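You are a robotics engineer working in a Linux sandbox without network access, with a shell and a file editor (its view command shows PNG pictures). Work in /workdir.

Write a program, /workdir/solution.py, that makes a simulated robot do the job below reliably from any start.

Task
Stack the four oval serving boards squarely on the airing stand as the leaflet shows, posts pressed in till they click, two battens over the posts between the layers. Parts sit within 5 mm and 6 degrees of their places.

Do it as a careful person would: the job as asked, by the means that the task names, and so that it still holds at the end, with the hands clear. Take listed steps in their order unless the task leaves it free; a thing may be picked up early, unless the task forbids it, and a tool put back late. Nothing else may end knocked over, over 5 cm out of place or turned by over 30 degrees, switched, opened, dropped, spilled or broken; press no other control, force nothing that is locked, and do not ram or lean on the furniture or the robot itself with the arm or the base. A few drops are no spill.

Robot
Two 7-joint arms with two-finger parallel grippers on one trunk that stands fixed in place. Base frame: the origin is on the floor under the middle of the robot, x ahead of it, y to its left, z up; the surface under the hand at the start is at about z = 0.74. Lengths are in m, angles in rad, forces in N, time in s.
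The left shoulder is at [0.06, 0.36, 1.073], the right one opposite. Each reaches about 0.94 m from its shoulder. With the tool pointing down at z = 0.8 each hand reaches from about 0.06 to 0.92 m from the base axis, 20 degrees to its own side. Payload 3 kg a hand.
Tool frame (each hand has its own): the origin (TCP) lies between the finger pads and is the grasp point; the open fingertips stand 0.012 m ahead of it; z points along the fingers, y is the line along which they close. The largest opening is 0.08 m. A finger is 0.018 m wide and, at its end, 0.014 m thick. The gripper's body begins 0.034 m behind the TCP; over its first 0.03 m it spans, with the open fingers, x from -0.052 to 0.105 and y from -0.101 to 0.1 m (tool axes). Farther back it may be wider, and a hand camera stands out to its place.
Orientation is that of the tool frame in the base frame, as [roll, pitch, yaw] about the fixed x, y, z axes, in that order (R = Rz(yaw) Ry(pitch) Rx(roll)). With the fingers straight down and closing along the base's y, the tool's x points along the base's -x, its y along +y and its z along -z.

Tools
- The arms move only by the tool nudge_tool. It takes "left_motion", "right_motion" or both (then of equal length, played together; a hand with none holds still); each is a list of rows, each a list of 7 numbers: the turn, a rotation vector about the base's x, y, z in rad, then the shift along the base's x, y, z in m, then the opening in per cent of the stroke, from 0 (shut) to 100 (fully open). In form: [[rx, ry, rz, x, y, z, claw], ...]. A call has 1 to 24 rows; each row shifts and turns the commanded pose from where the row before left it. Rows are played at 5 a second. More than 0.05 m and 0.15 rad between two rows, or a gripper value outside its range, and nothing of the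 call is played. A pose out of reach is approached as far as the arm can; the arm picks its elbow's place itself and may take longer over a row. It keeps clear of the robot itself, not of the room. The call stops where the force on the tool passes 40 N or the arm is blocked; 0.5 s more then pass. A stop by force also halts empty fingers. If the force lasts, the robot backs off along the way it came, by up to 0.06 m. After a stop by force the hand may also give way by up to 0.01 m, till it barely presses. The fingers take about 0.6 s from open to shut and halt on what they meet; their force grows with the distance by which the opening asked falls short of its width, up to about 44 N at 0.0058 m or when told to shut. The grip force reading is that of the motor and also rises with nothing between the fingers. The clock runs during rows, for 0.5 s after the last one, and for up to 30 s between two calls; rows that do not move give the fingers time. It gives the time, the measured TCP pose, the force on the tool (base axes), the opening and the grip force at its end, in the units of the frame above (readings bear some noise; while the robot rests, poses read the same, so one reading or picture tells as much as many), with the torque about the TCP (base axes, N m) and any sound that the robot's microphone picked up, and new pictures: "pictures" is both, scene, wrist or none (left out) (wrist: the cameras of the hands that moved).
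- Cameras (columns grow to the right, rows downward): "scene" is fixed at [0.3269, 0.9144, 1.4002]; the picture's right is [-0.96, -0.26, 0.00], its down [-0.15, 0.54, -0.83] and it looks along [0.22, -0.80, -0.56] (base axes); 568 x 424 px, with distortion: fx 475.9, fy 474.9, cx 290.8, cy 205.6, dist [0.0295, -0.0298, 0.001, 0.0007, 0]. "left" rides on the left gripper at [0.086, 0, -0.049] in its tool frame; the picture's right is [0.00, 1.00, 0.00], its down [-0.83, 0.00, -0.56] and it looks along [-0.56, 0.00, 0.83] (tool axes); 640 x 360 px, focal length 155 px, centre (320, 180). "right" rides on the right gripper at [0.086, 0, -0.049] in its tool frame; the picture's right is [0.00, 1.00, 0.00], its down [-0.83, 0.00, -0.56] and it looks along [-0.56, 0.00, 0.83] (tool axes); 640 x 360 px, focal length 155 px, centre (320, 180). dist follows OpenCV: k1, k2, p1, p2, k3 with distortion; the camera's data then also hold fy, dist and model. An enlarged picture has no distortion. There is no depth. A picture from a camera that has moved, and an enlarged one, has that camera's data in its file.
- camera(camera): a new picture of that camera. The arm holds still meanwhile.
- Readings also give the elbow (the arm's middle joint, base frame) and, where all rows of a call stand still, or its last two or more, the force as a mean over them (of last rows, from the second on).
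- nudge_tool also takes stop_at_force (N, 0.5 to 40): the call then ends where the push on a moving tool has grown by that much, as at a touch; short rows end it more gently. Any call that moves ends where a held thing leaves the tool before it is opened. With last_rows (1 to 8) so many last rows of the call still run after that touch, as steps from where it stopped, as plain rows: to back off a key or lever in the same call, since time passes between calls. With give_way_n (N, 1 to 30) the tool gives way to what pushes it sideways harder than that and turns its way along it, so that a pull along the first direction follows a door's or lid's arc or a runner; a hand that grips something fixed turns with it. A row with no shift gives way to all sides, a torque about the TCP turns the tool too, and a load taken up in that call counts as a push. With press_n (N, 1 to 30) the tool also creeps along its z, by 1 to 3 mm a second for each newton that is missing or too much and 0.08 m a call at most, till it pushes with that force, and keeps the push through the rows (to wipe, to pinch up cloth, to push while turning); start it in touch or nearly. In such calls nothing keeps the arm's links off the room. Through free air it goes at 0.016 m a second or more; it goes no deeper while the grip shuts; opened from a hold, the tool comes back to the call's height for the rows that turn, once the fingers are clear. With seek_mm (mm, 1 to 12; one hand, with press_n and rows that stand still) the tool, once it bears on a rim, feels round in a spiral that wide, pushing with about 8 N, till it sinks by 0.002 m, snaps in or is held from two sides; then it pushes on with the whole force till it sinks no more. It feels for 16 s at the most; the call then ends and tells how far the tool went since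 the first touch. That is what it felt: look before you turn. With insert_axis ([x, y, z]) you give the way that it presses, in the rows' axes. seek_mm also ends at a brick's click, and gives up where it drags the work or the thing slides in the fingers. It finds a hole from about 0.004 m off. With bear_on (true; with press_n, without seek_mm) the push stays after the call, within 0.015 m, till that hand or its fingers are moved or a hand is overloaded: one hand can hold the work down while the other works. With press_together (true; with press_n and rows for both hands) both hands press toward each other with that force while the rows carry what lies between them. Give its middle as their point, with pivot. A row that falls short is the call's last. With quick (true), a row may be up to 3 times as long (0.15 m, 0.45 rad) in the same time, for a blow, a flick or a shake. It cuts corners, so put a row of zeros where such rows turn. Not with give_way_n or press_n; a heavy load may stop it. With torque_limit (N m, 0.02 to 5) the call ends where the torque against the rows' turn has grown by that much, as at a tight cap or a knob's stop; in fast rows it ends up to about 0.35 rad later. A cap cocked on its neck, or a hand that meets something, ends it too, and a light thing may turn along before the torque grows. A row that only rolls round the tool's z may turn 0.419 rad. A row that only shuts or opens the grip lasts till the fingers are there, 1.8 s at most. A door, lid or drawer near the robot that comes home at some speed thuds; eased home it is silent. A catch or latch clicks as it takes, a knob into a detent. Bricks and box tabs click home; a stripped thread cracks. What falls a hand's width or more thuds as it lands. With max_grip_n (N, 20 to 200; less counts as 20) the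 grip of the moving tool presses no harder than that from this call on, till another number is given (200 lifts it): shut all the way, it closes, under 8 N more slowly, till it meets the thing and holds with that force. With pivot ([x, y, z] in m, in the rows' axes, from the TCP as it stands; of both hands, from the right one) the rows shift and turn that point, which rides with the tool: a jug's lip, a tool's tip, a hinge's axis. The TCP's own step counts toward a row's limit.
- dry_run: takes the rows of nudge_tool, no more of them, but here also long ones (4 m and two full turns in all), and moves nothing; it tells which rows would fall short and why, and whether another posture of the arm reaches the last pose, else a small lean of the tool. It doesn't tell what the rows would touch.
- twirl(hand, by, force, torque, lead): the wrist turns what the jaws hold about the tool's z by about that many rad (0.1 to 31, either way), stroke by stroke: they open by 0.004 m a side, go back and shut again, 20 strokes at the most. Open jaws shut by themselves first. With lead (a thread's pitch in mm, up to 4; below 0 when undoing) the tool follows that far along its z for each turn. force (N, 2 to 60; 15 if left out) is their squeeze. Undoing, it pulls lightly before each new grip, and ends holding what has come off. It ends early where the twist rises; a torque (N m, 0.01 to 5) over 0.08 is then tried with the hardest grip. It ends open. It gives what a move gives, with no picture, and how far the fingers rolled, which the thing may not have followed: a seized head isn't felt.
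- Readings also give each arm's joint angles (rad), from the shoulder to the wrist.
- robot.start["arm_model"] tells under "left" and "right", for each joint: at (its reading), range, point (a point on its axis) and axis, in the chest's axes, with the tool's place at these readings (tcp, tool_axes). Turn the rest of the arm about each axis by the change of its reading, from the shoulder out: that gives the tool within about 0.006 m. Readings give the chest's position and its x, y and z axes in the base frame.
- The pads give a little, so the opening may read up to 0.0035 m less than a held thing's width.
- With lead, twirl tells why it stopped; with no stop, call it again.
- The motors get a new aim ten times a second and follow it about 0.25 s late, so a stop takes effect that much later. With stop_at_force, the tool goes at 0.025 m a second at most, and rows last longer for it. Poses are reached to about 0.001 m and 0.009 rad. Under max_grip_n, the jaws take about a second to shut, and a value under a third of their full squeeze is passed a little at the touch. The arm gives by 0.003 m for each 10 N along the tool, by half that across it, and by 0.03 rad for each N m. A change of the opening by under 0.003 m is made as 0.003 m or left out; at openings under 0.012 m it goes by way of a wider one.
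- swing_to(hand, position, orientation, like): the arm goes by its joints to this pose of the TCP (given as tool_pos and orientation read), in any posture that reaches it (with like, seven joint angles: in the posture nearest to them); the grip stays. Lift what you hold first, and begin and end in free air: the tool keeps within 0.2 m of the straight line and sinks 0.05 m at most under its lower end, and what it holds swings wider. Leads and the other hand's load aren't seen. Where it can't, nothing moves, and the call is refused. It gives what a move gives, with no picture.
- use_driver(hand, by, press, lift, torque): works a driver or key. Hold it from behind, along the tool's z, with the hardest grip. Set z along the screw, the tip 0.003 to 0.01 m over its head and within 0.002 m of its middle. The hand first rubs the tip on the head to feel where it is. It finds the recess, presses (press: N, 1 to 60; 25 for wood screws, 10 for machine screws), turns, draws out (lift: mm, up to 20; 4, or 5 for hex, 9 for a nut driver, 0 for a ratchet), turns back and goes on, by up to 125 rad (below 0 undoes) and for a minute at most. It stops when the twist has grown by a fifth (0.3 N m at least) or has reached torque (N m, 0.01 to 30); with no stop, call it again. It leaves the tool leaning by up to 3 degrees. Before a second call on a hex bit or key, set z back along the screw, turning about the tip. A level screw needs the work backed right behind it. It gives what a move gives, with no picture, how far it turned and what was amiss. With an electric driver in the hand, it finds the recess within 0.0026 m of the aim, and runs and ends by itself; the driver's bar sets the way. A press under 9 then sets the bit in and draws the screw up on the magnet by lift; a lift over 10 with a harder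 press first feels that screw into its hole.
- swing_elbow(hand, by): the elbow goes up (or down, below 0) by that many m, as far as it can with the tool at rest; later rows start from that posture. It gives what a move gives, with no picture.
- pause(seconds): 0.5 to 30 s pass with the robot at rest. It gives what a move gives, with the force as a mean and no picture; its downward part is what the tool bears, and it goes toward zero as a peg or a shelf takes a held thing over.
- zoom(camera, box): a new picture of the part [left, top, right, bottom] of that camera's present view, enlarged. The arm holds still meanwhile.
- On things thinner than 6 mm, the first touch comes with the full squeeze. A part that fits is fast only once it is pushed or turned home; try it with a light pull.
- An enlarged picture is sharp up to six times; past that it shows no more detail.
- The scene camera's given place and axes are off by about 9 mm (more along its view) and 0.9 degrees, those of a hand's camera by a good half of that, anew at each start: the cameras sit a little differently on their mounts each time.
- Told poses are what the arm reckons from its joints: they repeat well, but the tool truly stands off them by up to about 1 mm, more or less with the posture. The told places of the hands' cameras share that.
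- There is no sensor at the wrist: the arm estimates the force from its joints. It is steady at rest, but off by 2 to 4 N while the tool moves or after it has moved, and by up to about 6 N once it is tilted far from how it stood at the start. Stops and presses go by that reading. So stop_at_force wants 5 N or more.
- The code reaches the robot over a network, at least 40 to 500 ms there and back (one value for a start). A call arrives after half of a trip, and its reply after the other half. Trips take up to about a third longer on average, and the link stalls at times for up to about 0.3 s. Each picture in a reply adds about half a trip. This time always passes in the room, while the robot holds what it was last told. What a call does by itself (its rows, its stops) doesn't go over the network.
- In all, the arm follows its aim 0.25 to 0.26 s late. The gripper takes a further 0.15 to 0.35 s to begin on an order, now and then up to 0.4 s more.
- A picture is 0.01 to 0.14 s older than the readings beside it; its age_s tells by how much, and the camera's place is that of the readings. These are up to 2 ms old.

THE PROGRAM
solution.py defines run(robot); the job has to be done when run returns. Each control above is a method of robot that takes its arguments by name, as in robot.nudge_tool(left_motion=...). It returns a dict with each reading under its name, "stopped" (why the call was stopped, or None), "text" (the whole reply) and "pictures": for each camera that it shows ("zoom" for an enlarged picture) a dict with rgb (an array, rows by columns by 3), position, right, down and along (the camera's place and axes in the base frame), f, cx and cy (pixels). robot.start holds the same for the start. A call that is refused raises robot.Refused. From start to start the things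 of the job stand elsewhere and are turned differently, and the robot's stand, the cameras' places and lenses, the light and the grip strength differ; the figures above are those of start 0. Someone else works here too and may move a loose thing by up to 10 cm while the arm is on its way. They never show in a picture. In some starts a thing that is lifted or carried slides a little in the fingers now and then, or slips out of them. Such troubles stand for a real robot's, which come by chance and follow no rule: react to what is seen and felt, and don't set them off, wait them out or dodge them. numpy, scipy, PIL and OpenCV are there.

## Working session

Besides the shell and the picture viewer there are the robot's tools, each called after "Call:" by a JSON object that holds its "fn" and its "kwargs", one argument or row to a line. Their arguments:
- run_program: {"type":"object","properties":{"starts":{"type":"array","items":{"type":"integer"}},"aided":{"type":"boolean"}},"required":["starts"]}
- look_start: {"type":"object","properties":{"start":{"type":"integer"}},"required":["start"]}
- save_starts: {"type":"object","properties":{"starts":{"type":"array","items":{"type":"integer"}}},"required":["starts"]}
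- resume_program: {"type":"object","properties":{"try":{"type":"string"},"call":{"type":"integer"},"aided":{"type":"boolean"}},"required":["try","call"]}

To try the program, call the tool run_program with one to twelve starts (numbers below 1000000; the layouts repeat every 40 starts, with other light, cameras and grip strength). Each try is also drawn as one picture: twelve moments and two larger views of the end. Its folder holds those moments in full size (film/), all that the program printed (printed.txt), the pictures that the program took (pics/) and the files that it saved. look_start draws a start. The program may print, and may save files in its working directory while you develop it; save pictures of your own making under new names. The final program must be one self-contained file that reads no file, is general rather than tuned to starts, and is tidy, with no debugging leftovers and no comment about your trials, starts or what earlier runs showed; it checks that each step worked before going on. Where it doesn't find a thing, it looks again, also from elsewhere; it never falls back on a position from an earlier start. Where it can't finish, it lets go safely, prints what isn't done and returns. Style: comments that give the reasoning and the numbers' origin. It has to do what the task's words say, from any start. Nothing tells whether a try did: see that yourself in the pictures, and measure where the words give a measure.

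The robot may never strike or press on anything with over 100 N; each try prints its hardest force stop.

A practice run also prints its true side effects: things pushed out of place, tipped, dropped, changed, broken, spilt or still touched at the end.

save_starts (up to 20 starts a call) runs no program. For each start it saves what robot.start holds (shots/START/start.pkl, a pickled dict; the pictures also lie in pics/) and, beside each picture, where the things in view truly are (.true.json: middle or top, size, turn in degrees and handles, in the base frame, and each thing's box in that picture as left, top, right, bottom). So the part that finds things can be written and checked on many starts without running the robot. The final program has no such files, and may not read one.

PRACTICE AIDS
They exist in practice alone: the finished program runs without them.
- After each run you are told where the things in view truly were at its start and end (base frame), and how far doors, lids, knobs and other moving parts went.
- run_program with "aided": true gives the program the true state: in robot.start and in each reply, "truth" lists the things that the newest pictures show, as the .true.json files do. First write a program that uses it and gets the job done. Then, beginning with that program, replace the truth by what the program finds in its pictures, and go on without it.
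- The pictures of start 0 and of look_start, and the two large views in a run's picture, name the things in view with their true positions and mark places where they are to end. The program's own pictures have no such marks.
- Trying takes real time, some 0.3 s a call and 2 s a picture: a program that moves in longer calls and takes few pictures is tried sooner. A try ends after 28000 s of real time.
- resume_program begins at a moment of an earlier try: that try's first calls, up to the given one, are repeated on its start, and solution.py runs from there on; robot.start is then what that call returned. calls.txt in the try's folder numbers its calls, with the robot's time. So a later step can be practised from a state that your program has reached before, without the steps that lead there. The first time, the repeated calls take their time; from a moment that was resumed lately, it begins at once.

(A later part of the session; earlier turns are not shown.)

```bash
cd /workdir; wc -l dev/p*.py dev/dbg.py; cat dev/p1_base.py dev/p2_arm.py
```

```text
  119 dev/p1_base.py
  200 dev/p2_arm.py
  141 dev/p3_eye.py
  162 dev/p4_fit.py
  170 dev/p5_find.py
   80 dev/p6_stack.py
  549 dev/p7_job.py
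   34 dev/plancheck.py
   72 dev/dbg.py
 1527 total
"""Stack four serving boards on the airing stand: four posts, then boards with two battens between.

The left hand presses the posts in and lays the boards; either hand threads the battens. Things are
found in the hand cameras' pictures by fitting their known shapes, and looked at again just before
they are touched, since they may have been moved or may have slid in the fingers.
"""
from functools import cached_property, partial
from itertools import combinations, count, permutations, product

import cv2
import numpy as np
from scipy.optimize import least_squares
from scipy.spatial.transform import Rotation

# ----------------------------------------------------------------------------
# Sizes of the kit in metres, measured in calibrated close-up pictures.
# Stand frame: origin on the table under its middle, x along the boards, y along the rails.
# ----------------------------------------------------------------------------
TABLE, TABLE_EDGE = 0.74, 0.3
RAIL_TOP = 0.042
HOLE_X, HOLE_Y = 0.085, 0.0865
CORNERS = np.array([[-1, -1], [1, -1], [-1, 1], [1, 1]]) * [HOLE_X, HOLE_Y]
SOCKET_D, BATTEN_HOLE_D = 0.0108, 0.0158
POST_R, POST_LEN, PEG_LEN = 0.007, 0.159, 0.015
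POST_FOOT = TABLE + 0.007                               # the end of a post's peg in the holder
POST_TOP = TABLE + RAIL_TOP - PEG_LEN + POST_LEN        # the top of a post that has clicked home
BATTEN = np.array([0.208, 0.026, 0.020])
BOARD = np.array([0.320, 0.154, 0.018])
RACK_MIDDLE = TABLE + 0.092                             # the middle of a board on edge in the rack
RACK_PITCH = 0.058
LAYERS = 4
UP = np.array([0.0, 0.0, 1.0])


def level(layer):
    """Height above the table of the underside of a layer's board (the lowest is layer 0)."""
    return RAIL_TOP + layer * (BOARD[2] + BATTEN[2])


class Trouble(Exception):
    """A step could not be done."""


class BadGrip(Trouble):
    """The part no longer lies in the fingers as it was taken; it has to be put back and taken anew."""


# ----------------------------------------------------------------------------
# Poses: 4 x 4 matrices. Angles given to these helpers are in degrees.
# ----------------------------------------------------------------------------
inv = np.linalg.inv
norm = np.linalg.norm


def shift(x=0.0, y=0.0, z=0.0):
    T = np.eye(4)
    T[:3, 3] = x, y, z
    return T


def turn(axis, degrees):
    T = np.eye(4)
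    T[:3, :3] = Rotation.from_euler(axis, degrees, degrees=True).as_matrix()
    return T


def flat(x, y, yaw, z=TABLE):
    """The pose of a thing that lies level."""
    return shift(x, y, z) @ turn("z", yaw)


def twist(v):
    """A pose from three shifts and a rotation vector."""
    T = shift(*v[:3])
    T[:3, :3] = Rotation.from_rotvec(v[3:6]).as_matrix()
    return T


def apply(T, points):
    return np.asarray(points, float) @ T[:3, :3].T + T[:3, 3]


def direction(v):
    return np.degrees(np.arctan2(v[1], v[0]))


def wrap(angle, period=360.0):
    return (angle + period / 2) % period - period / 2


def between(A, B):
    """Rotation vector and shift, in base axes, that lead from pose A to pose B."""
    return Rotation.from_matrix(B[:3, :3] @ A[:3, :3].T).as_rotvec(), B[:3, 3] - A[:3, 3]


def apart(A, B):
    return norm(B[:3, 3] - A[:3, 3])


def at_height(T, z):
    return shift(z=z - T[2, 3]) @ T


def hand_down(point, heading=0.0, lean=0.0):
    """Fingers down. At heading 0 the camera is on the robot's side and the jaws close along y.
    A positive lean (about the closing line) lowers the camera and points the fingers away from it."""
    return shift(*point) @ turn("z", heading) @ np.diag([-1.0, 1, -1, 1]) @ turn("y", -lean)


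def heading_of(T):
    return direction(T[:2, 1]) - 90


def box(x, y, z):
    return np.array([[a, b, c] for a in x for b in y for c in z], float)


def around(point, radius, below=0.0, above=0.0):
    return np.asarray(point) + box((-radius, radius), (-radius, radius), (-below, above))


# ----------------------------------------------------------------------------
# The arms
# ----------------------------------------------------------------------------
STROKE = 0.08
CRUISE = 0.99       # an empty hand, or one with a batten, passes 4 cm over the posts
HIGH = 1.09         # a post or a board hangs 0.14 m under the grasp point


class Arm:
    """One arm with its gripper. Rows are relative to the commanded pose, so that is tracked as aim."""

    def __init__(self, robot, side, readings):
        self.robot, self.side, self.readings = robot, side, readings
        self.sign = 1 if side == "left" else -1
        self.shoulder = np.array([0.06, 0.36 * self.sign, 1.073])
        self.aim = self.pose
        self.gap = min(self.opening, STROKE)
        self.heard = ""

    @property
    def pose(self):
        T = shift(*self.readings[self.side + "_tool_pos"])
        T[:3, :3] = Rotation.from_euler("xyz", self.readings[self.side + "_orientation"]).as_matrix()
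        return T

    @property
    def opening(self):
        return self.readings[self.side + "_opening"]

    @property
    def joints(self):
        return list(self.readings[self.side + "_joint angles"])

    def holds(self, width):
        """The pads give, so the opening may read up to 3.5 mm under a held thing's width."""
        return width - 0.004 < self.opening < width + 0.003

    # What the arm can reach

    def bearing(self, point):
        return direction(np.asarray(point)[:2] - self.shoulder[:2])

    def slack(self, T):
        """How far the arm is from being stretched. From the arm's model: the last joint lies 0.21 m
        behind the grasp point and 0.088 m beside the wrist, which gets 0.719 m from the shoulder."""
        way = T[:3, 3] - 0.21 * T[:3, 2] - self.shoulder
        along = way @ T[:3, 2]
        return 0.719 - np.hypot(along, norm(way - along * T[:3, 2]) - 0.088)

    def roll(self, T):
        """About the last joint's angle for a hand that points down; it runs from -209 to 119 degrees."""
        return wrap(self.sign * (heading_of(T) - self.bearing(T[:3, 3])) + 45) - 45

    def can_take(self, *poses):
        return all(self.slack(T) > 0.004 and -196 < self.roll(T) < 108 for T in poses)

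    def within_reach(self, T):
        """The pose, drawn level toward the shoulder if it is too far."""
        inward = np.append(self.shoulder[:2] - T[:2, 3], 0)
        for _ in range(60):
            if self.slack(T) < 0.004:
                T = shift(*0.004 * inward / norm(inward)) @ T
        return T

    # Moving

    def play(self, rows, **options):
        try:
            reply = self.robot.nudge_tool(**{self.side + "_motion": rows}, **options)
        except self.robot.Refused:
            raise Trouble(f"the {self.side} arm refuses a move") from None
        self.readings.update(reply)
        self.heard += " ".join(line for line in reply["text"].splitlines() if line.startswith("heard"))
        return reply

    def rows(self, goals, step, gaps=None):
        """Rows along straight lines through the goals; a row turns 3 rad for each metre it may go."""
        rows, last, gap = [], self.aim, self.gap
        for k, goal in enumerate(goals):
            spin, way = between(last, goal)
            parts = int(max(1, np.ceil(max(norm(way), norm(spin) / 3) / step)))
            new_gap = gap if gaps is None else gaps[k]
            for width in np.linspace(gap, new_gap, parts + 1)[1:]:
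                rows.append([float(v) for v in (*spin / parts, *way / parts, np.clip(100 * width / STROKE, 0, 100))])
            last, gap = goal, new_gap
        return rows

    def run(self, goals, step, gaps=None, **options):
        """Go through the goals; tells whether the arm got to the end."""
        rows = self.rows(goals, step, gaps)
        for first in range(0, len(rows), 24):
            part = rows[first:first + 24]
            reply = self.play(part, **options)
            self.gap = part[-1][6] * STROKE / 100
            if reply["stopped"] or "out of reach" in reply["text"]:
                self.aim = self.pose
                return False
        self.aim = goals[-1]
        return True

    def move(self, *goals, step=0.04, gaps=None):
        """A move through free air, where the force reads under 10 N even with a board in the hand. The
        arm settles within 3 mm of its aim; more means that a stop has reset the aim, and is made up."""
        for _ in range(3):
            if not self.run(goals, step, gaps) or norm(self.readings[self.side + "_ft_force"]) > 14:
                raise Trouble(f"the {self.side} arm was stopped on its way")
            spin, way = between(self.pose, self.aim)
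            if norm(way) < 0.0035 and norm(spin) < 0.02:
                return
            goals, gaps, self.aim = goals[-1:], None, self.pose

    def feel(self, goal, force=7, step=0.002):
        """Move slowly till something is in the way; returns the distance left. The force reading
        wanders by 2 to 4 N in motion, so a stop counts only when a fresh start gains nothing."""
        left = apart(self.pose, goal)
        while not self.run([goal], step, stop_at_force=force):
            before, left = left, apart(self.pose, goal)
            if left < 0.002 or before - left < 0.002:
                return left
        return 0.0

    def trim(self, local, target):
        """Bring a point of the tool frame over a target. The joints move in steps of about 1 mm at
        the tool, so the corrections are damped and half a millimetre has to do."""
        for gain in (1.0, 0.7, 0.5, 0.4):
            miss = target - apply(self.pose, local)
            if norm(miss[:2]) < 0.0005 and abs(miss[2]) < 0.0012:
                return
            self.move(shift(*gain * miss) @ self.aim)

    def grip(self, gap):
        self.gap = gap
        self.play([[0.0] * 6 + [100 * gap / STROKE]] * 2)

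    def route(self, goal, height):
        """Waypoints up to a height and across to over the goal, the hand turning the way its joint allows."""
        first, last = (self.within_reach(at_height(T, max(height, T[2, 3]))) for T in (self.aim, goal))
        by = self.sign * (self.roll(last) - self.roll(first)) + self.bearing(last[:3, 3]) - self.bearing(first[:3, 3])
        if abs(by) < 120:
            return [first, last]
        middle = turn("z", by / 2) @ first
        middle[:3, 3] = (first[:3, 3] + last[:3, 3]) / 2
        return [first, self.within_reach(middle), last]

    def travel(self, goal, height=CRUISE, gap=None, step=0.045):
        way = self.route(goal, height) + [goal]
        self.move(*way, step=step, gaps=None if gap is None else [self.gap] + [gap] * (len(way) - 1))

    def rise(self, height):
        self.move(self.within_reach(at_height(self.aim, max(height, self.aim[2, 3]))))

    def swing(self, goal, posture):
        """Go by the joints, to the posture nearest the given one."""
        try:
            reply = self.robot.swing_to(hand=self.side, position=goal[:3, 3].tolist(), like=posture,
                                        orientation=Rotation.from_matrix(goal[:3, :3]).as_euler("xyz").tolist())
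        except self.robot.Refused:
            raise Trouble(f"the {self.side} arm finds no way to a pose") from None
        self.readings.update(reply)
        self.aim = self.pose if reply["stopped"] else goal
        if reply["stopped"]:
            raise Trouble(f"the {self.side} arm was stopped in a swing")

    def park(self):
        """Near its own shoulder, clear of all that the other arm does. This also brings the elbow
        back up, which wanders inward over many straight moves."""
        goal = hand_down([0.38, 0.48 * self.sign, 1.12])
        if apart(self.aim, goal) > 0.01:
            if self.aim[2, 3] < CRUISE - 0.005:
                self.move(at_height(self.aim, CRUISE))
            self.rise(HIGH)
            self.swing(goal, [-0.3, -0.7, 0, 2.6, 0, 1.3, -0.3])


def hand_points(gap):
    """Points on the outside of the hand, in the tool frame, as far as it comes near things."""
    fingers = [box((-0.009, 0, 0.009), s * (gap / 2 + np.array(y)), z) for s in (-1, 1)
               for y, z in (((0, 0.014), (0.012, -0.011)), ((0.026,), (-0.025,)))]
    body = box((-0.03, 0, 0.029), np.linspace(-0.1, 0.1, 21), (-0.034, -0.06, -0.09))
    lump = box((-0.04, -0.052), (-0.0175, 0, 0.0175), (-0.046, -0.086))
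    stalk = [box((x,), (-0.008, 0, 0.008), (z,)) for x, z in np.linspace((0.03, -0.09), (0.094, -0.048), 17)]
    camera = [box((x,), (-0.016, 0, 0.016), (z,)) for x, z in ((0.094, -0.048), (0.103, -0.06), (0.112, -0.073))]
    wrist = [ring(r, z) for r, z in ((0.045, -0.107), (0.048, -0.15), (0.065, -0.2), (0.065, -0.26))]
    return np.vstack([*fingers, body, lump, *stalk, *camera, *wrist])


def ring(radius, z):
    angles = np.linspace(0, 2 * np.pi, 24, endpoint=False)
    return np.column_stack([radius * np.cos(angles), radius * np.sin(angles), np.full(24, z)])


def clearance(points, obstacles):
    """The least distance from points to obstacles: (level pose, half length, half width, top)."""
    least = 1.0
    for pose, half_x, half_y, top in obstacles:
        beyond = np.column_stack([np.abs(apply(inv(pose), points)[:, :2]) - [half_x, half_y], points[:, 2] - top])
        least = min(least, (norm(np.maximum(beyond, 0), axis=1) + np.minimum(beyond.max(1), 0)).min())
    return least
```

```bash
cd /workdir; cat dev/p3_eye.py dev/p4_fit.py
```

```text
# ----------------------------------------------------------------------------
# The hand cameras
# ----------------------------------------------------------------------------
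def camera_pose(picture):
    T = shift(*picture["position"])
    T[:3, :3] = Rotation.from_matrix(np.column_stack([picture[k] for k in ("right", "down", "along")])).as_matrix()
    return T


class View:
    """A picture with its pinhole camera; pixel k has its middle at coordinate k."""

    def __init__(self, picture, eye):
        self.rgb = np.asarray(picture["rgb"])
        self.f = picture["f"]
        self.centre = np.array([picture["cx"], picture["cy"]]) - 0.5
        self.told = camera_pose(picture)
        self.pose = self.told @ twist(eye.mount_error)
        self.tool = self.told @ inv(eye.mount)
        self.fingers = placed(self.tool, finger_shape(eye.arm.opening))
        self.grey = eye.grey

    def project(self, points):
        local = (np.asarray(points, float) - self.pose[:3, 3]) @ self.pose[:3, :3]
        return self.centre + self.f * local[..., :2] / np.maximum(local[..., 2:], 1e-3)

    def depth(self, points):
        return (points - self.pose[:3, 3]) @ self.pose[:3, 2]

    def sample(self, image, points, outside=0):
        """Values of an image at points in space (a 2-D array of them)."""
        return cv2.remap(image, self.project(points).astype(np.float32), None, cv2.INTER_LINEAR, borderValue=outside)

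    @cached_property
    def balanced(self):
        """The picture in units of the table's grey, which takes out brightness and colour cast."""
        return cv2.GaussianBlur(self.rgb.astype(np.float32), (0, 0), 0.7) / self.grey

    @cached_property
    def tones(self):
        """For each colour of the kit an image that is higher on it than on what lies round it."""
        r, g, b = cv2.split(self.balanced)
        redder = np.maximum(0.68 * r - g, 0)        # than pale wood, as the boards are
        pale = r + 0.5 * g - 1.5 * b - 4 * redder
        return {"pale": pale, "blue": 2.5 * (b - r), "dark": 0.6 * r - g - 0.6 * b,
                "peg": np.maximum(pale, 0)}         # blind to the edge between a black socket and its blue rail


def level_grid(frame, half_x, half_y, cell):
    """Points on the xy plane of a frame, rows along its y and columns along its x."""
    x, y = np.meshgrid(np.arange(-half_x, half_x + cell / 2, cell), np.arange(-half_y, half_y + cell / 2, cell))
    return apply(frame, np.stack([x, y, 0 * x], -1))


class Eye:
    """The camera of one hand, with what has been learnt about its mount and its colours."""

    def __init__(self, arm, picture):
        self.arm = arm
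        self.mount = inv(arm.pose) @ camera_pose(picture)
        self.mount_error = np.zeros(6)
        self.grey = np.ones(3, np.float32)
        self.f, self.centre = picture["f"], np.array([picture["cx"], picture["cy"]])
        self.size = np.array(np.shape(picture["rgb"])[1::-1])

    def look(self, points=None):
        """A picture; enlarged on the given points, if any."""
        robot, side = self.arm.robot, self.arm.side
        if points is not None:
            local = apply(inv(self.arm.pose @ self.mount @ twist(self.mount_error)), np.reshape(points, (-1, 3)))
            pixels = np.clip(self.centre + self.f * local[:, :2] / np.maximum(local[:, 2:], 0.01), 0, self.size)
            low, high = pixels.min(0), pixels.max(0)
            part = max(((high - low) / self.size).max(), 1 / 6)      # six times is the sharpest
            if part < 0.9:
                corner = np.clip((low + high - part * self.size) / 2, 0, (1 - part) * self.size)
                area = [float(v) for v in (*corner, *(corner + part * self.size - 1e-6))]
                return View(robot.zoom(camera=side, box=area)["pictures"]["zoom"], self)
        return View(robot.camera(camera=side)["pictures"][side], self)

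    def aimed(self, target, heading, lean, distance):
        """The hand's pose that has the target 15 degrees above the picture's middle, clear of the
        fingers. The camera looks 34 degrees off the fingers, so a lean of -19 looks straight down."""
        T = hand_down([0, 0, 0], heading, lean)
        camera = T @ self.mount @ turn("x", 15)
        return shift(*(target - camera[:3, 3] - distance * camera[:3, 2])) @ T

    def go_over(self, target, height):
        """Bring the camera over a target, looking straight down, with whatever heading reaches best."""
        poses = [self.aimed(target, self.arm.bearing(target) + self.arm.sign * by, -19, height) for by in (70, 0, -70, -150)]
        self.arm.travel(self.arm.within_reach(next((T for T in poses if self.arm.can_take(T)), poses[-1])))

    def learn_grey(self, view):
        """The table's colour is the median of the near-neutral colours on the work area."""
        area = level_grid(flat(0.56, view.pose[1, 3], 0), 0.24, 0.4, 0.005)
        values = view.sample(view.rgb.astype(np.float32), area).reshape(-1, 3)
        values = values[(values.min(1) > 20) & (values.max(1) < 1.4 * values.min(1))]
        if len(values):
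            self.grey = view.grey = np.median(values, 0).astype(np.float32)

    def calibrate(self, target):
        """Learn how the camera sits on its mount (it is off by about 5 mm and 0.5 degrees): holes
        near the target have to come out at the same places when seen from all sides."""
        sightings = []
        for by, lean in ((80, 0), (80, 30), (0, 30), (0, 5), (-80, 0), (-80, 30)):
            pose = self.aimed(target, self.arm.bearing(target) + self.arm.sign * by, lean, 0.28 + lean / 500)
            if self.arm.can_take(pose):
                self.arm.travel(pose)
                view = self.look(around(target, 0.11))
                holes = [h for kind in (SOCKET, BATTEN_HOLE) for h in round_holes(view, *kind) if norm(h - target) < 0.17]
                if len(holes) > 2:
                    sightings.append((view, np.array(holes)))
        if len(sightings) < 4:
            raise Trouble(f"the {self.arm.side} camera sees too few holes to be calibrated on")
        self.mount_error = fit_mount(sightings, self.mount_error)


def fit_mount(sightings, start):
    """The mount error that makes the holes of any two views agree (to 0.4 mm, as the arm's poses do)."""
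    rays = [(holes - view.pose[:3, 3]) @ view.pose[:3, :3] for view, holes in sightings]

    def places(error):
        found = []
        for (view, holes), local in zip(sightings, rays):
            pose = view.told @ twist(error)
            way = local @ pose[:3, :3].T
            found.append((pose[:3, 3] + way * (holes[:, 2:] - pose[2, 3]) / way[:, 2:])[:, :2])
        return np.vstack(found)

    error, spread = start, np.array([0.004] * 3 + [0.007] * 3)
    for near, loss in ((0.025, "soft_l1"), (0.004, "cauchy")):
        xy = places(error)
        a, b = np.nonzero(np.triu(norm(xy[:, None] - xy, axis=2) < near, 1))

        def misfits(p):
            xy = places(p)
            return np.r_[(xy[a] - xy[b]).ravel() / 0.001, p / spread]

        error = least_squares(misfits, error, loss=loss, x_scale=1e-3).x
    return error


# ----------------------------------------------------------------------------
# Shapes, as lists of (convex point set, colour), and fitting their outlines to pictures
# ----------------------------------------------------------------------------
def placed(T, shape):
    return [(apply(T, points), colour) for points, colour in shape]


def hiders(shape):
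    return [(points, None) for points, _ in shape]


def board_shape():
    """Origin in its middle, z toward the large face. Three lobes each way; the underside is undercut."""
    lobes = [[(0, 77), (35, 76.4), (70, 74), (100, 68.8), (112, 61.4)],
             [(112, 61.4), (122, 60.2), (136.4, 53.4), (143.6, 42.4), (146.4, 30)],
             [(146.4, 30), (154, 25.6), (159, 14), (160, 0)]]
    profile = [(2, 9), (0, 7), (0, 2.5), (4, -4), (11, -9)]     # inset and height, mm
    return [(np.array([[sx * x * (1 - inset / 160), sy * y * (1 - inset / 77), z] for x, y in lobe
                       for inset, z in profile for sx in (-1, 1) for sy in (-1, 1)]) / 1000, "dark")
            for lobe in lobes]


def post_shape(start):
    """The part of a post from this far above the end of its peg, where its origin is."""
    return [(np.vstack([ring(POST_R, start), ring(POST_R, POST_LEN - 0.01), ring(0.0035, POST_LEN)]), "pale")]


POST_SHAPE = [(np.vstack([ring(0.005, 0), ring(0.005, PEG_LEN)]), "peg"), (post_shape(PEG_LEN)[0][0], "peg")]
BOARD_SHAPE = board_shape()
BATTEN_SHAPE = [(box(*np.outer(BATTEN, (-0.5, 0.5))), "pale")]
STAND_SHAPE = [(box((-0.11, 0.11), (-0.105, 0.105), (0, 0.02)), "blue"),
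               (box((-0.1, -0.07), (-0.105, 0.105), (0.02, RAIL_TOP)), "blue"),
               (box((0.07, 0.1), (-0.105, 0.105), (0.02, RAIL_TOP)), "blue")]


def finger_shape(opening):
    """The fingers and the palm in the tool frame, as things that hide others."""
    shape = [(box((-0.03, 0.028), (-0.1, 0.1), (-0.036, -0.04)), None)]
    for s in (-1, 1):
        a = s * opening / 2
        shape.append((box((-0.011, 0.011), (a - s * 0.002, a + s * 0.016), (-0.011, 0.013)), None))
        shape.append((np.vstack([box((-0.012, 0.012), (a + s * 0.005, a + s * 0.017), (-0.008,)),
                                 box((-0.013, 0.013), (a + s * 0.008, a + s * 0.028), (-0.024, -0.036))]), None))
    return shape


def outline(view, shape, spacing=5.0):
    """Points on the visible outline of a shape (later parts lie in front), their outward
    directions in the picture, and their colours. Parts of colour None only hide others."""
    height, width = view.rgb.shape[:2]
    labels = np.full((height, width), -1, np.int32)
    points, normals, owners = [np.zeros((0, 3))], [np.zeros((0, 2))], [np.zeros(0, int)]
    for index, (corners, colour) in enumerate(shape):
        corners = corners[view.depth(corners) > 0.008]
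        if len(corners) < 4:
            continue
        pixels, depth = view.project(corners), view.depth(corners)
        hull = cv2.convexHull(pixels.astype(np.float32), returnPoints=False)[:, 0]
        cv2.fillConvexPoly(labels, np.round(pixels[hull] * 8).astype(np.int32), index, shift=3)
        if colour is None:
            continue
        a, b = hull, np.roll(hull, -1)
        sides = pixels[b] - pixels[a]
        ends = np.cumsum(norm(sides, axis=1))
        along = np.arange(spacing / 2, ends[-1], spacing)
        k = np.searchsorted(ends, along)
        length = norm(sides[k], axis=1)
        part = 1 - (ends[k] - along) / length
        part = part * depth[a[k]] / (part * depth[a[k]] + (1 - part) * depth[b[k]])     # undo the perspective
        points.append(corners[a[k]] + part[:, None] * (corners[b[k]] - corners[a[k]]))
        normals.append(sides[k][:, ::-1] * [1, -1] / length[:, None])
        owners.append(np.full(len(k), index))
    points, normals, owners = np.vstack(points), np.vstack(normals), np.concatenate(owners)
    pixels = view.project(points)
    inside = np.all((pixels > 5) & (pixels < [width - 6, height - 6]), axis=1)
    points, normals, owners, pixels = points[inside], normals[inside], owners[inside], pixels[inside]
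    colours = np.array([str(colour) for _, colour in shape] + [""])
    inner, outer = (labels[tuple(np.round(pixels + d * normals).astype(int).T[::-1])] for d in (-2, 2.5))
    seen = (colours[inner] == colours[owners]) & (colours[outer] != colours[owners]) & (outer < owners)
    return points[seen], normals[seen], colours[owners[seen]]


def tone_falls(view, pixels, across, colours):
    """How far the tone of each row's colour falls from pixels - across to pixels + across."""
    fall = np.zeros(pixels.shape[:2], np.float32)
    for colour in set(colours):
        mine = colours == colour
        inner, outer = (cv2.remap(view.tones[colour], (pixels[mine] + s * across[mine, None]).astype(np.float32), None,
                                  cv2.INTER_LINEAR, borderMode=cv2.BORDER_REPLICATE) for s in (-1, 1))
        fall[mine] = inner - outer
    return fall


def edges_near(view, points, normals, colours, reach):
    """For each outline point: the offset in pixels of the best edge within reach (m), and its strength."""
    span = np.maximum(2.0, reach * view.f / view.depth(points))[:, None]
    steps = np.linspace(-1, 1, 41)
    offsets = span * steps
    pixels = view.project(points)[:, None] + offsets[..., None] * normals[:, None]
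    fall = tone_falls(view, pixels, np.maximum(1.0, span / 20) * normals, colours)
    best = (np.minimum(fall, 0.25) * (1 - 0.4 * steps ** 2) + 0.1 * fall).argmax(1)
    near = np.abs(offsets - offsets[np.arange(len(best)), best, None]) <= np.maximum(2.0, span / 10)
    peak = (fall * near).max(1)
    weight = (np.maximum(fall - 0.7 * peak[:, None], 0) + 1e-12) * near
    return (weight * offsets).sum(1) / weight.sum(1), peak


def fit_shape(views, shape, guess, spread, reaches, in_front=()):
    """Fit a shape's outline to the edges in the views, searched within each of the reaches (m) in
    turn. spread tells how far its pose may be off the guess: three shifts (m) and three turns (rad)
    in its own axes. Returns the pose and the share of the outline that lies on an edge."""
    spread = np.array(spread, float)
    free = np.diag(spread)[spread > 0]
    p, share = np.zeros(len(free)), 0.0
    for reach in reaches:
        T, matches, total = guess @ twist(p @ free), [], 0
        for view in views:
            points, normals, colours = outline(view, placed(T, shape) + hiders(in_front) + view.fingers)
            if len(points) == 0:
                continue
            offsets, strength = edges_near(view, points, normals, colours, reach)
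            total += len(points)
            points, normals, offsets = (values[strength > 0.05] for values in (points, normals, offsets))
            matches.append((view, apply(inv(T), points), normals * view.depth(points)[:, None] / view.f,
                            view.project(points) + offsets[:, None] * normals))
        if sum(len(match[1]) for match in matches) < 10:
            return guess, 0.0

        def misses(q):
            pose = guess @ twist(q @ free)
            return np.concatenate([np.sum((view.project(apply(pose, local)) - seen) * across, 1)
                                   for view, local, across, seen in matches])

        # Reweighted least squares: edges that belong to other things lose their say. Neighbouring
        # points err alike, so the whole outline counts as 30 measurements.
        tolerance = reach / 4
        for _ in range(4):
            miss = misses(p)
            weight = 1 / (1 + (miss / tolerance) ** 2) / tolerance ** 2 * 30 / len(miss)
            J = np.column_stack([(misses(p + 1e-3 * d) - miss) / 1e-3 for d in np.eye(len(p))])
            p = p - np.linalg.solve(J.T @ (weight[:, None] * J) + np.eye(len(p)), J.T @ (weight * miss) + p)
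        share = np.sum(np.abs(misses(p)) < max(2 * tolerance, 0.0006)) / total
    return guess @ twist(p @ free), share


def search_shape(view, shape, guess):
    """The level pose within 12 cm and 40 degrees of the guess where the outline shows best."""
    points, normals, colours = outline(view, placed(guess, shape) + view.fingers, spacing=12.0)
    if len(points) == 0:
        return guess
    local, across = apply(inv(guess), points), normals * 0.004 * view.f / view.depth(points)[:, None]
    shifts = level_grid(np.eye(4), 0.12, 0.12, 0.004).reshape(-1, 3)
    best, most = guess, 0.0
    for yaw in np.arange(-40, 41, 2.5):
        T = guess @ turn("z", yaw)
        falls = tone_falls(view, view.project(apply(T, local)[:, None] + shifts), across, colours)
        scores = np.clip(falls, -0.2, 0.2).mean(0)
        if scores.max() > most:
            best, most = shift(*shifts[scores.argmax()]) @ T, scores.max()
    return best
```

```bash
cd /workdir; cat dev/p5_find.py dev/p6_stack.py
```

```text
# ----------------------------------------------------------------------------
# Finding things. Colours are in units of the table's grey.
# ----------------------------------------------------------------------------
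def is_blue(colour):
    return (colour[..., 2] > 1.12 * colour[..., 0]) & (colour[..., 2] > 0.25)


def is_pale_wood(colour):
    return (colour[..., 0] > 1.3 * colour[..., 2]) & (colour[..., 1] > 0.68 * colour[..., 0]) & (colour[..., 0] > 0.6)


# Kinds of hole: the height of the rim, the diameter and the material round it.
SOCKET = TABLE + RAIL_TOP, SOCKET_D, is_blue
BATTEN_HOLE = TABLE + BATTEN[2], BATTEN_HOLE_D, is_pale_wood


def peaks(score, floor, size):
    """Indices of the local maxima above a floor, the highest first."""
    score = score.astype(np.float32)
    found = np.argwhere((score > floor) & (score == cv2.dilate(score, np.ones((size, size), np.uint8))))
    return [tuple(index) for index in found[np.argsort(-score[tuple(found.T)])]]


def dark_spots(view, z, diameter, is_material):
    """Middles of round dark spots of this diameter in a material whose top is at height z."""
    grid = level_grid(flat(0.58, view.pose[1, 3], 0, z), 0.38, 0.42, diameter / 8)
    image = view.sample(view.balanced, grid)
    radius = np.hypot(*np.mgrid[-7:8, -7:8])
    disc, rim = (np.float32(m) / m.sum() for m in (radius < 3, (radius > 4.7) & (radius < 6.3)))
    beside = cv2.filter2D(image, -1, rim)
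    light = image.sum(2)
    # Against the dimmest part of the rim, so that edges and corners give nothing.
    dimmest = cv2.erode(cv2.GaussianBlur(light, (0, 0), 0.8), np.uint8(rim > 0))
    depth = (dimmest - cv2.filter2D(light, -1, disc)) / (beside.sum(2) + 0.05) * is_material(beside)
    return [grid[index] for index in peaks(depth, 0.12, 9)[:40]]


def hole_middle(view, guess, diameter):
    """The middle of a level round hole near the guess, from its rim; None if there is no such rim."""
    light = view.balanced.sum(2)
    out = ring(1, 0)
    middle = np.array(guess, float)
    for reach in (0.6, 0.4, 0.25):
        radii = diameter / 2 * np.linspace(1 - reach, 1 + reach, 61)
        profiles = view.sample(light, middle + out[:, None] * radii[:, None])
        rise = np.maximum(np.gradient(cv2.GaussianBlur(profiles, (7, 1), 0), axis=1), 0)
        rise = np.maximum(rise - 0.6 * rise.max(1, keepdims=True), 0) + 1e-9
        rim = rise @ radii / rise.sum(1)
        fit = least_squares(lambda p: out[:, :2] @ p[:2] + p[2] - rim, [0, 0, diameter / 2], loss="cauchy", f_scale=2e-4)
        middle[:2] += fit.x[:2]
    round_enough = np.percentile(np.abs(fit.fun), 70) < 0.0005 and abs(2 * fit.x[2] / diameter - 1) < 0.15
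    return middle if round_enough else None


def round_holes(view, z, diameter, is_material):
    middles = [hole_middle(view, spot, diameter) for spot in dark_spots(view, z, diameter, is_material)]
    return [middle for middle in middles if middle is not None]


def find_stand(view):
    """The empty stand, from its square of sockets; the outline then tells which way the rails run."""
    spots = np.array(dark_spots(view, *SOCKET))
    best, most = None, 0.4
    for a, b in permutations(spots, 2):
        side = np.cross(UP, b - a)
        if abs(norm(side) - HOLE_X - HOLE_Y) < 0.012 and all(
                norm(spots - corner - side, axis=1).min() < 0.012 for corner in (a, b)):
            guess = flat(*(a + b + side)[:2] / 2, direction(b - a))
            pose, share = fit_shape([view], STAND_SHAPE, guess, [0.003, 0.003, 0, 0, 0, 0.03], [0.006, 0.003])
            if share > most:
                best, most = pose, share
    return best


def find_posts(views):
    """Posts that stand in the holder: pale upright stripes that end at the right height in all views."""
    grid = level_grid(flat(0.66, 0.12, 0, POST_FOOT + POST_LEN), 0.3, 0.4, 0.002)
    scores = []
    for view in views:
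        side = np.cross(UP, grid - view.pose[:3, 3])
        side *= 0.011 / norm(side, axis=2, keepdims=True)

        def stripe(z):
            left, middle, right = (view.sample(view.tones["pale"], grid + z * UP + s * side) for s in (-1, 0, 1))
            return np.clip((middle - np.maximum(left, right)) / 0.2, 0, 1)

        scores.append(np.mean([stripe(z) for z in np.linspace(-0.008, -0.07, 6)], 0) - 0.5 * stripe(0.014))
    posts = []
    for index in peaks(cv2.GaussianBlur(np.min(scores, 0), (0, 0), 1.5), 0.3, 15)[:10]:
        pose, share = fit_post(views, flat(*grid[index][:2], 0, POST_FOOT))
        if share > 0.4 and all(apart(pose, other) > 0.025 for other in posts):
            posts.append(pose)
    return posts


def fit_post(views, guess):
    """A post in the holder, from its upper part, which shows against the table."""
    return fit_shape(views, post_shape(0.06), guess, [0.005, 0.005, 0, 0, 0, 0], [0.008, 0.004, 0.002])


def find_battens(view):
    """Battens that lie on the table, the nearest first: pairs of holes with pale wood between them."""
    spots = dark_spots(view, *BATTEN_HOLE)
    battens = []
    for a, b in combinations(spots, 2):
        if abs(norm(b - a) - 2 * HOLE_Y) < 0.008:
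            guess = flat(*(a + b)[:2] / 2, direction(b - a), TABLE + BATTEN[2] / 2)
            strip = level_grid(guess @ shift(z=BATTEN[2] / 2), 0.07, 0.007, 0.007)
            if is_pale_wood(view.sample(view.balanced, strip)).mean() > 0.9:
                pose, share = fit_batten(view, guess)
                if share > 0.45:
                    battens.append(pose)
    return sorted(battens, key=lambda pose: pose[0, 3])


def fit_batten(view, guess):
    return fit_shape([view], BATTEN_SHAPE, guess, [0.003, 0.003, 0, 0, 0, 0.03], [0.005, 0.0025, 0.0015])


def room_behind(view, batten):
    """How far the leaflet's white foot is from a batten's middle line, on the side away from the robot."""
    away = flat(*batten[:2, 3], wrap(direction(batten[:2, 1]), 180))
    colours = view.sample(view.balanced, level_grid(away, 0.12, 0.06, 0.002))
    neutral = (colours[..., 0] < 1.2 * colours[..., 2]) & (colours[..., 2] > 0.3)
    if not neutral[:, :60].any():
        return 0.12
    white = neutral & (colours[..., 2] > 1.35 * np.median(colours[:, :60, 2][neutral[:, :60]]))
    beyond = np.nonzero(white[:, 68:].mean(0) > 0.25)[0]
    return 0.016 + 0.002 * beyond[0] if len(beyond) > 2 else 0.12


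def on_edge(x, y, yaw):
    """A board in the rack: its y is up, and its large face looks to the right of the yaw."""
    return flat(x, y, yaw, RACK_MIDDLE) @ turn("x", 90)


def find_boards(views):
    """Boards on edge in the rack, the nearest first. A board's middle plane is dark wood in every
    view, and the air beside it and beyond its ends is not."""
    cell, reach = 0.003, 64
    grid = level_grid(flat(0.64, 0.42, 0, RACK_MIDDLE), 0.42, 0.42, cell)
    slices = []
    for height, half in ((0.068, 0.07), (0.05, 0.125), (0.02, 0.148)):
        darkness = [view.sample(view.tones["dark"], grid + height * UP, outside=-1) for view in views]
        slices.append((np.clip((np.min(darkness, 0) + 0.55) / 0.25, 0, 1), half))
    y, x = np.mgrid[-reach:reach + 1, -reach:reach + 1] * cell
    yaws, scores = np.arange(-180, 0, 2.0), []
    for yaw in np.radians(yaws):
        along, across = np.abs(x * np.cos(yaw) + y * np.sin(yaw)), np.abs(y * np.cos(yaw) - x * np.sin(yaw))
        score = 0
        for dark, half in slices:
            wood = (along < half) & (across < 0.004)
            sides = (along < half) & (np.abs(across - RACK_PITCH / 2) < 0.004)
            ends = (np.abs(along - 0.18) < 0.01) & (across < 0.004)
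            score += cv2.filter2D(dark, -1, np.float32(wood / wood.sum() - 0.4 * sides / sides.sum() - 0.2 * ends / ends.sum()))
        scores.append(score / len(slices))
    boards = []
    for index in peaks(np.max(scores, 0) * (grid[..., 0] > TABLE_EDGE + 0.03), 0.55, 7)[:16]:
        guess = on_edge(*grid[index][:2], yaws[np.argmax([score[index] for score in scores])])
        # The boards stand in one row, side by side with the one that shows best.
        offsets = [inv(other) @ guess for other in boards]
        if all(d[0, 0] > 0.98 and abs(d[0, 3]) < 0.08 and 0.04 < abs(d[2, 3]) < LAYERS * RACK_PITCH for d in offsets):
            boards.append(guess)
    return sorted(boards, key=lambda pose: pose[0, 3])


def fit_board_on_edge(view, guess):
    return fit_shape([view], BOARD_SHAPE, guess, [0.03, 0, 0.006, 0.005, 0.05, 0], [0.03, 0.03, 0.03, 0.014, 0.014, 0.007, 0.003, 0.002])


# ----------------------------------------------------------------------------
# The stack as far as it is built
# ----------------------------------------------------------------------------
def post_place(k):
    return shift(*CORNERS[k], RAIL_TOP - PEG_LEN)


def board_place(k):
    return shift(z=level(k) + BOARD[2] / 2)


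def batten_place(k):
    return flat(HOLE_X if k % 2 else -HOLE_X, 0, 90, level(k // 2 + 1) - BATTEN[2] / 2)


class Stack:
    """Where the stand is and how many parts of each kind are in their places on it."""

    def __init__(self, pose):
        self.pose = pose
        self.posts = self.boards = self.battens = 0

    def middle(self):
        return apply(self.pose, [0, 0, level(self.boards)])

    def shape(self):
        """In the stand's frame, from the bottom up, so that upper parts hide lower ones."""
        shape = list(STAND_SHAPE)
        for layer in range(self.boards):
            shape += placed(board_place(layer), BOARD_SHAPE)
            for k in range(2 * layer, min(self.battens, 2 * layer + 2)):
                shape += placed(batten_place(k), BATTEN_SHAPE)
        for k in range(self.posts):
            covered = level((self.battens + 1 - k % 2) // 2) - RAIL_TOP
            shape += placed(post_place(k), post_shape(PEG_LEN + covered))
        return shape

    def post_obstacles(self):
        return [(self.pose @ post_place(k), POST_R, POST_R, POST_TOP) for k in range(self.posts)]

    def board_obstacles(self):
        top = TABLE + level(self.boards - 1) + BOARD[2]
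        return [(self.pose, *half, top) for half in ((0.112, 0.077), (0.146, 0.06), (0.16, 0.03)) if self.boards]

    def obstacles(self):
        battens = [batten_obstacle(self.pose @ batten_place(k)) for k in range(self.battens)]
        return [(self.pose, 0.11, 0.105, TABLE + RAIL_TOP)] + self.post_obstacles() + self.board_obstacles() + battens

    def refit(self, eye, view, in_front=(), top_board=True):
        """Measure the stand's place anew, since it may have been moved. Under 30 per cent of the
        outline on an edge is what chance gives; the stand is then searched for in a whole picture."""
        shape = [(points, colour if top_board or colour != "dark" else None) for points, colour in self.shape()]

        def fit(view, guess):
            spread = [0.003, 0.003, 0, 0, 0, 0.02]
            pose, share = fit_shape([view], shape, guess, spread, [0.006, 0.004, 0.003], in_front)
            return share, fit_shape([view], shape, pose, spread, [0.0015], in_front)[0]

        share, pose = fit(view, self.pose)
        if share < 0.4:
            view = eye.look()
            share, pose = max((share, pose), fit(view, search_shape(view, self.shape(), self.pose)), key=lambda f: f[0])
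        if share < 0.3:
            raise Trouble("the stand is not to be seen")
        self.pose = pose


def batten_points(pose):
    return apply(pose, box(np.linspace(-1, 1, 27), (-1, 0, 1), (0,)) * BATTEN / 2)


def batten_obstacle(pose):
    return pose, BATTEN[0] / 2, BATTEN[1] / 2, pose[2, 3] + BATTEN[2] / 2


def rack_obstacles(boards):
    return [(pose @ turn("x", -90), half, BOARD[2] / 2, RACK_MIDDLE + top)
            for pose in boards for half, top in ((0.112, 0.077), (0.146, 0.06), (0.16, 0.03))]
```

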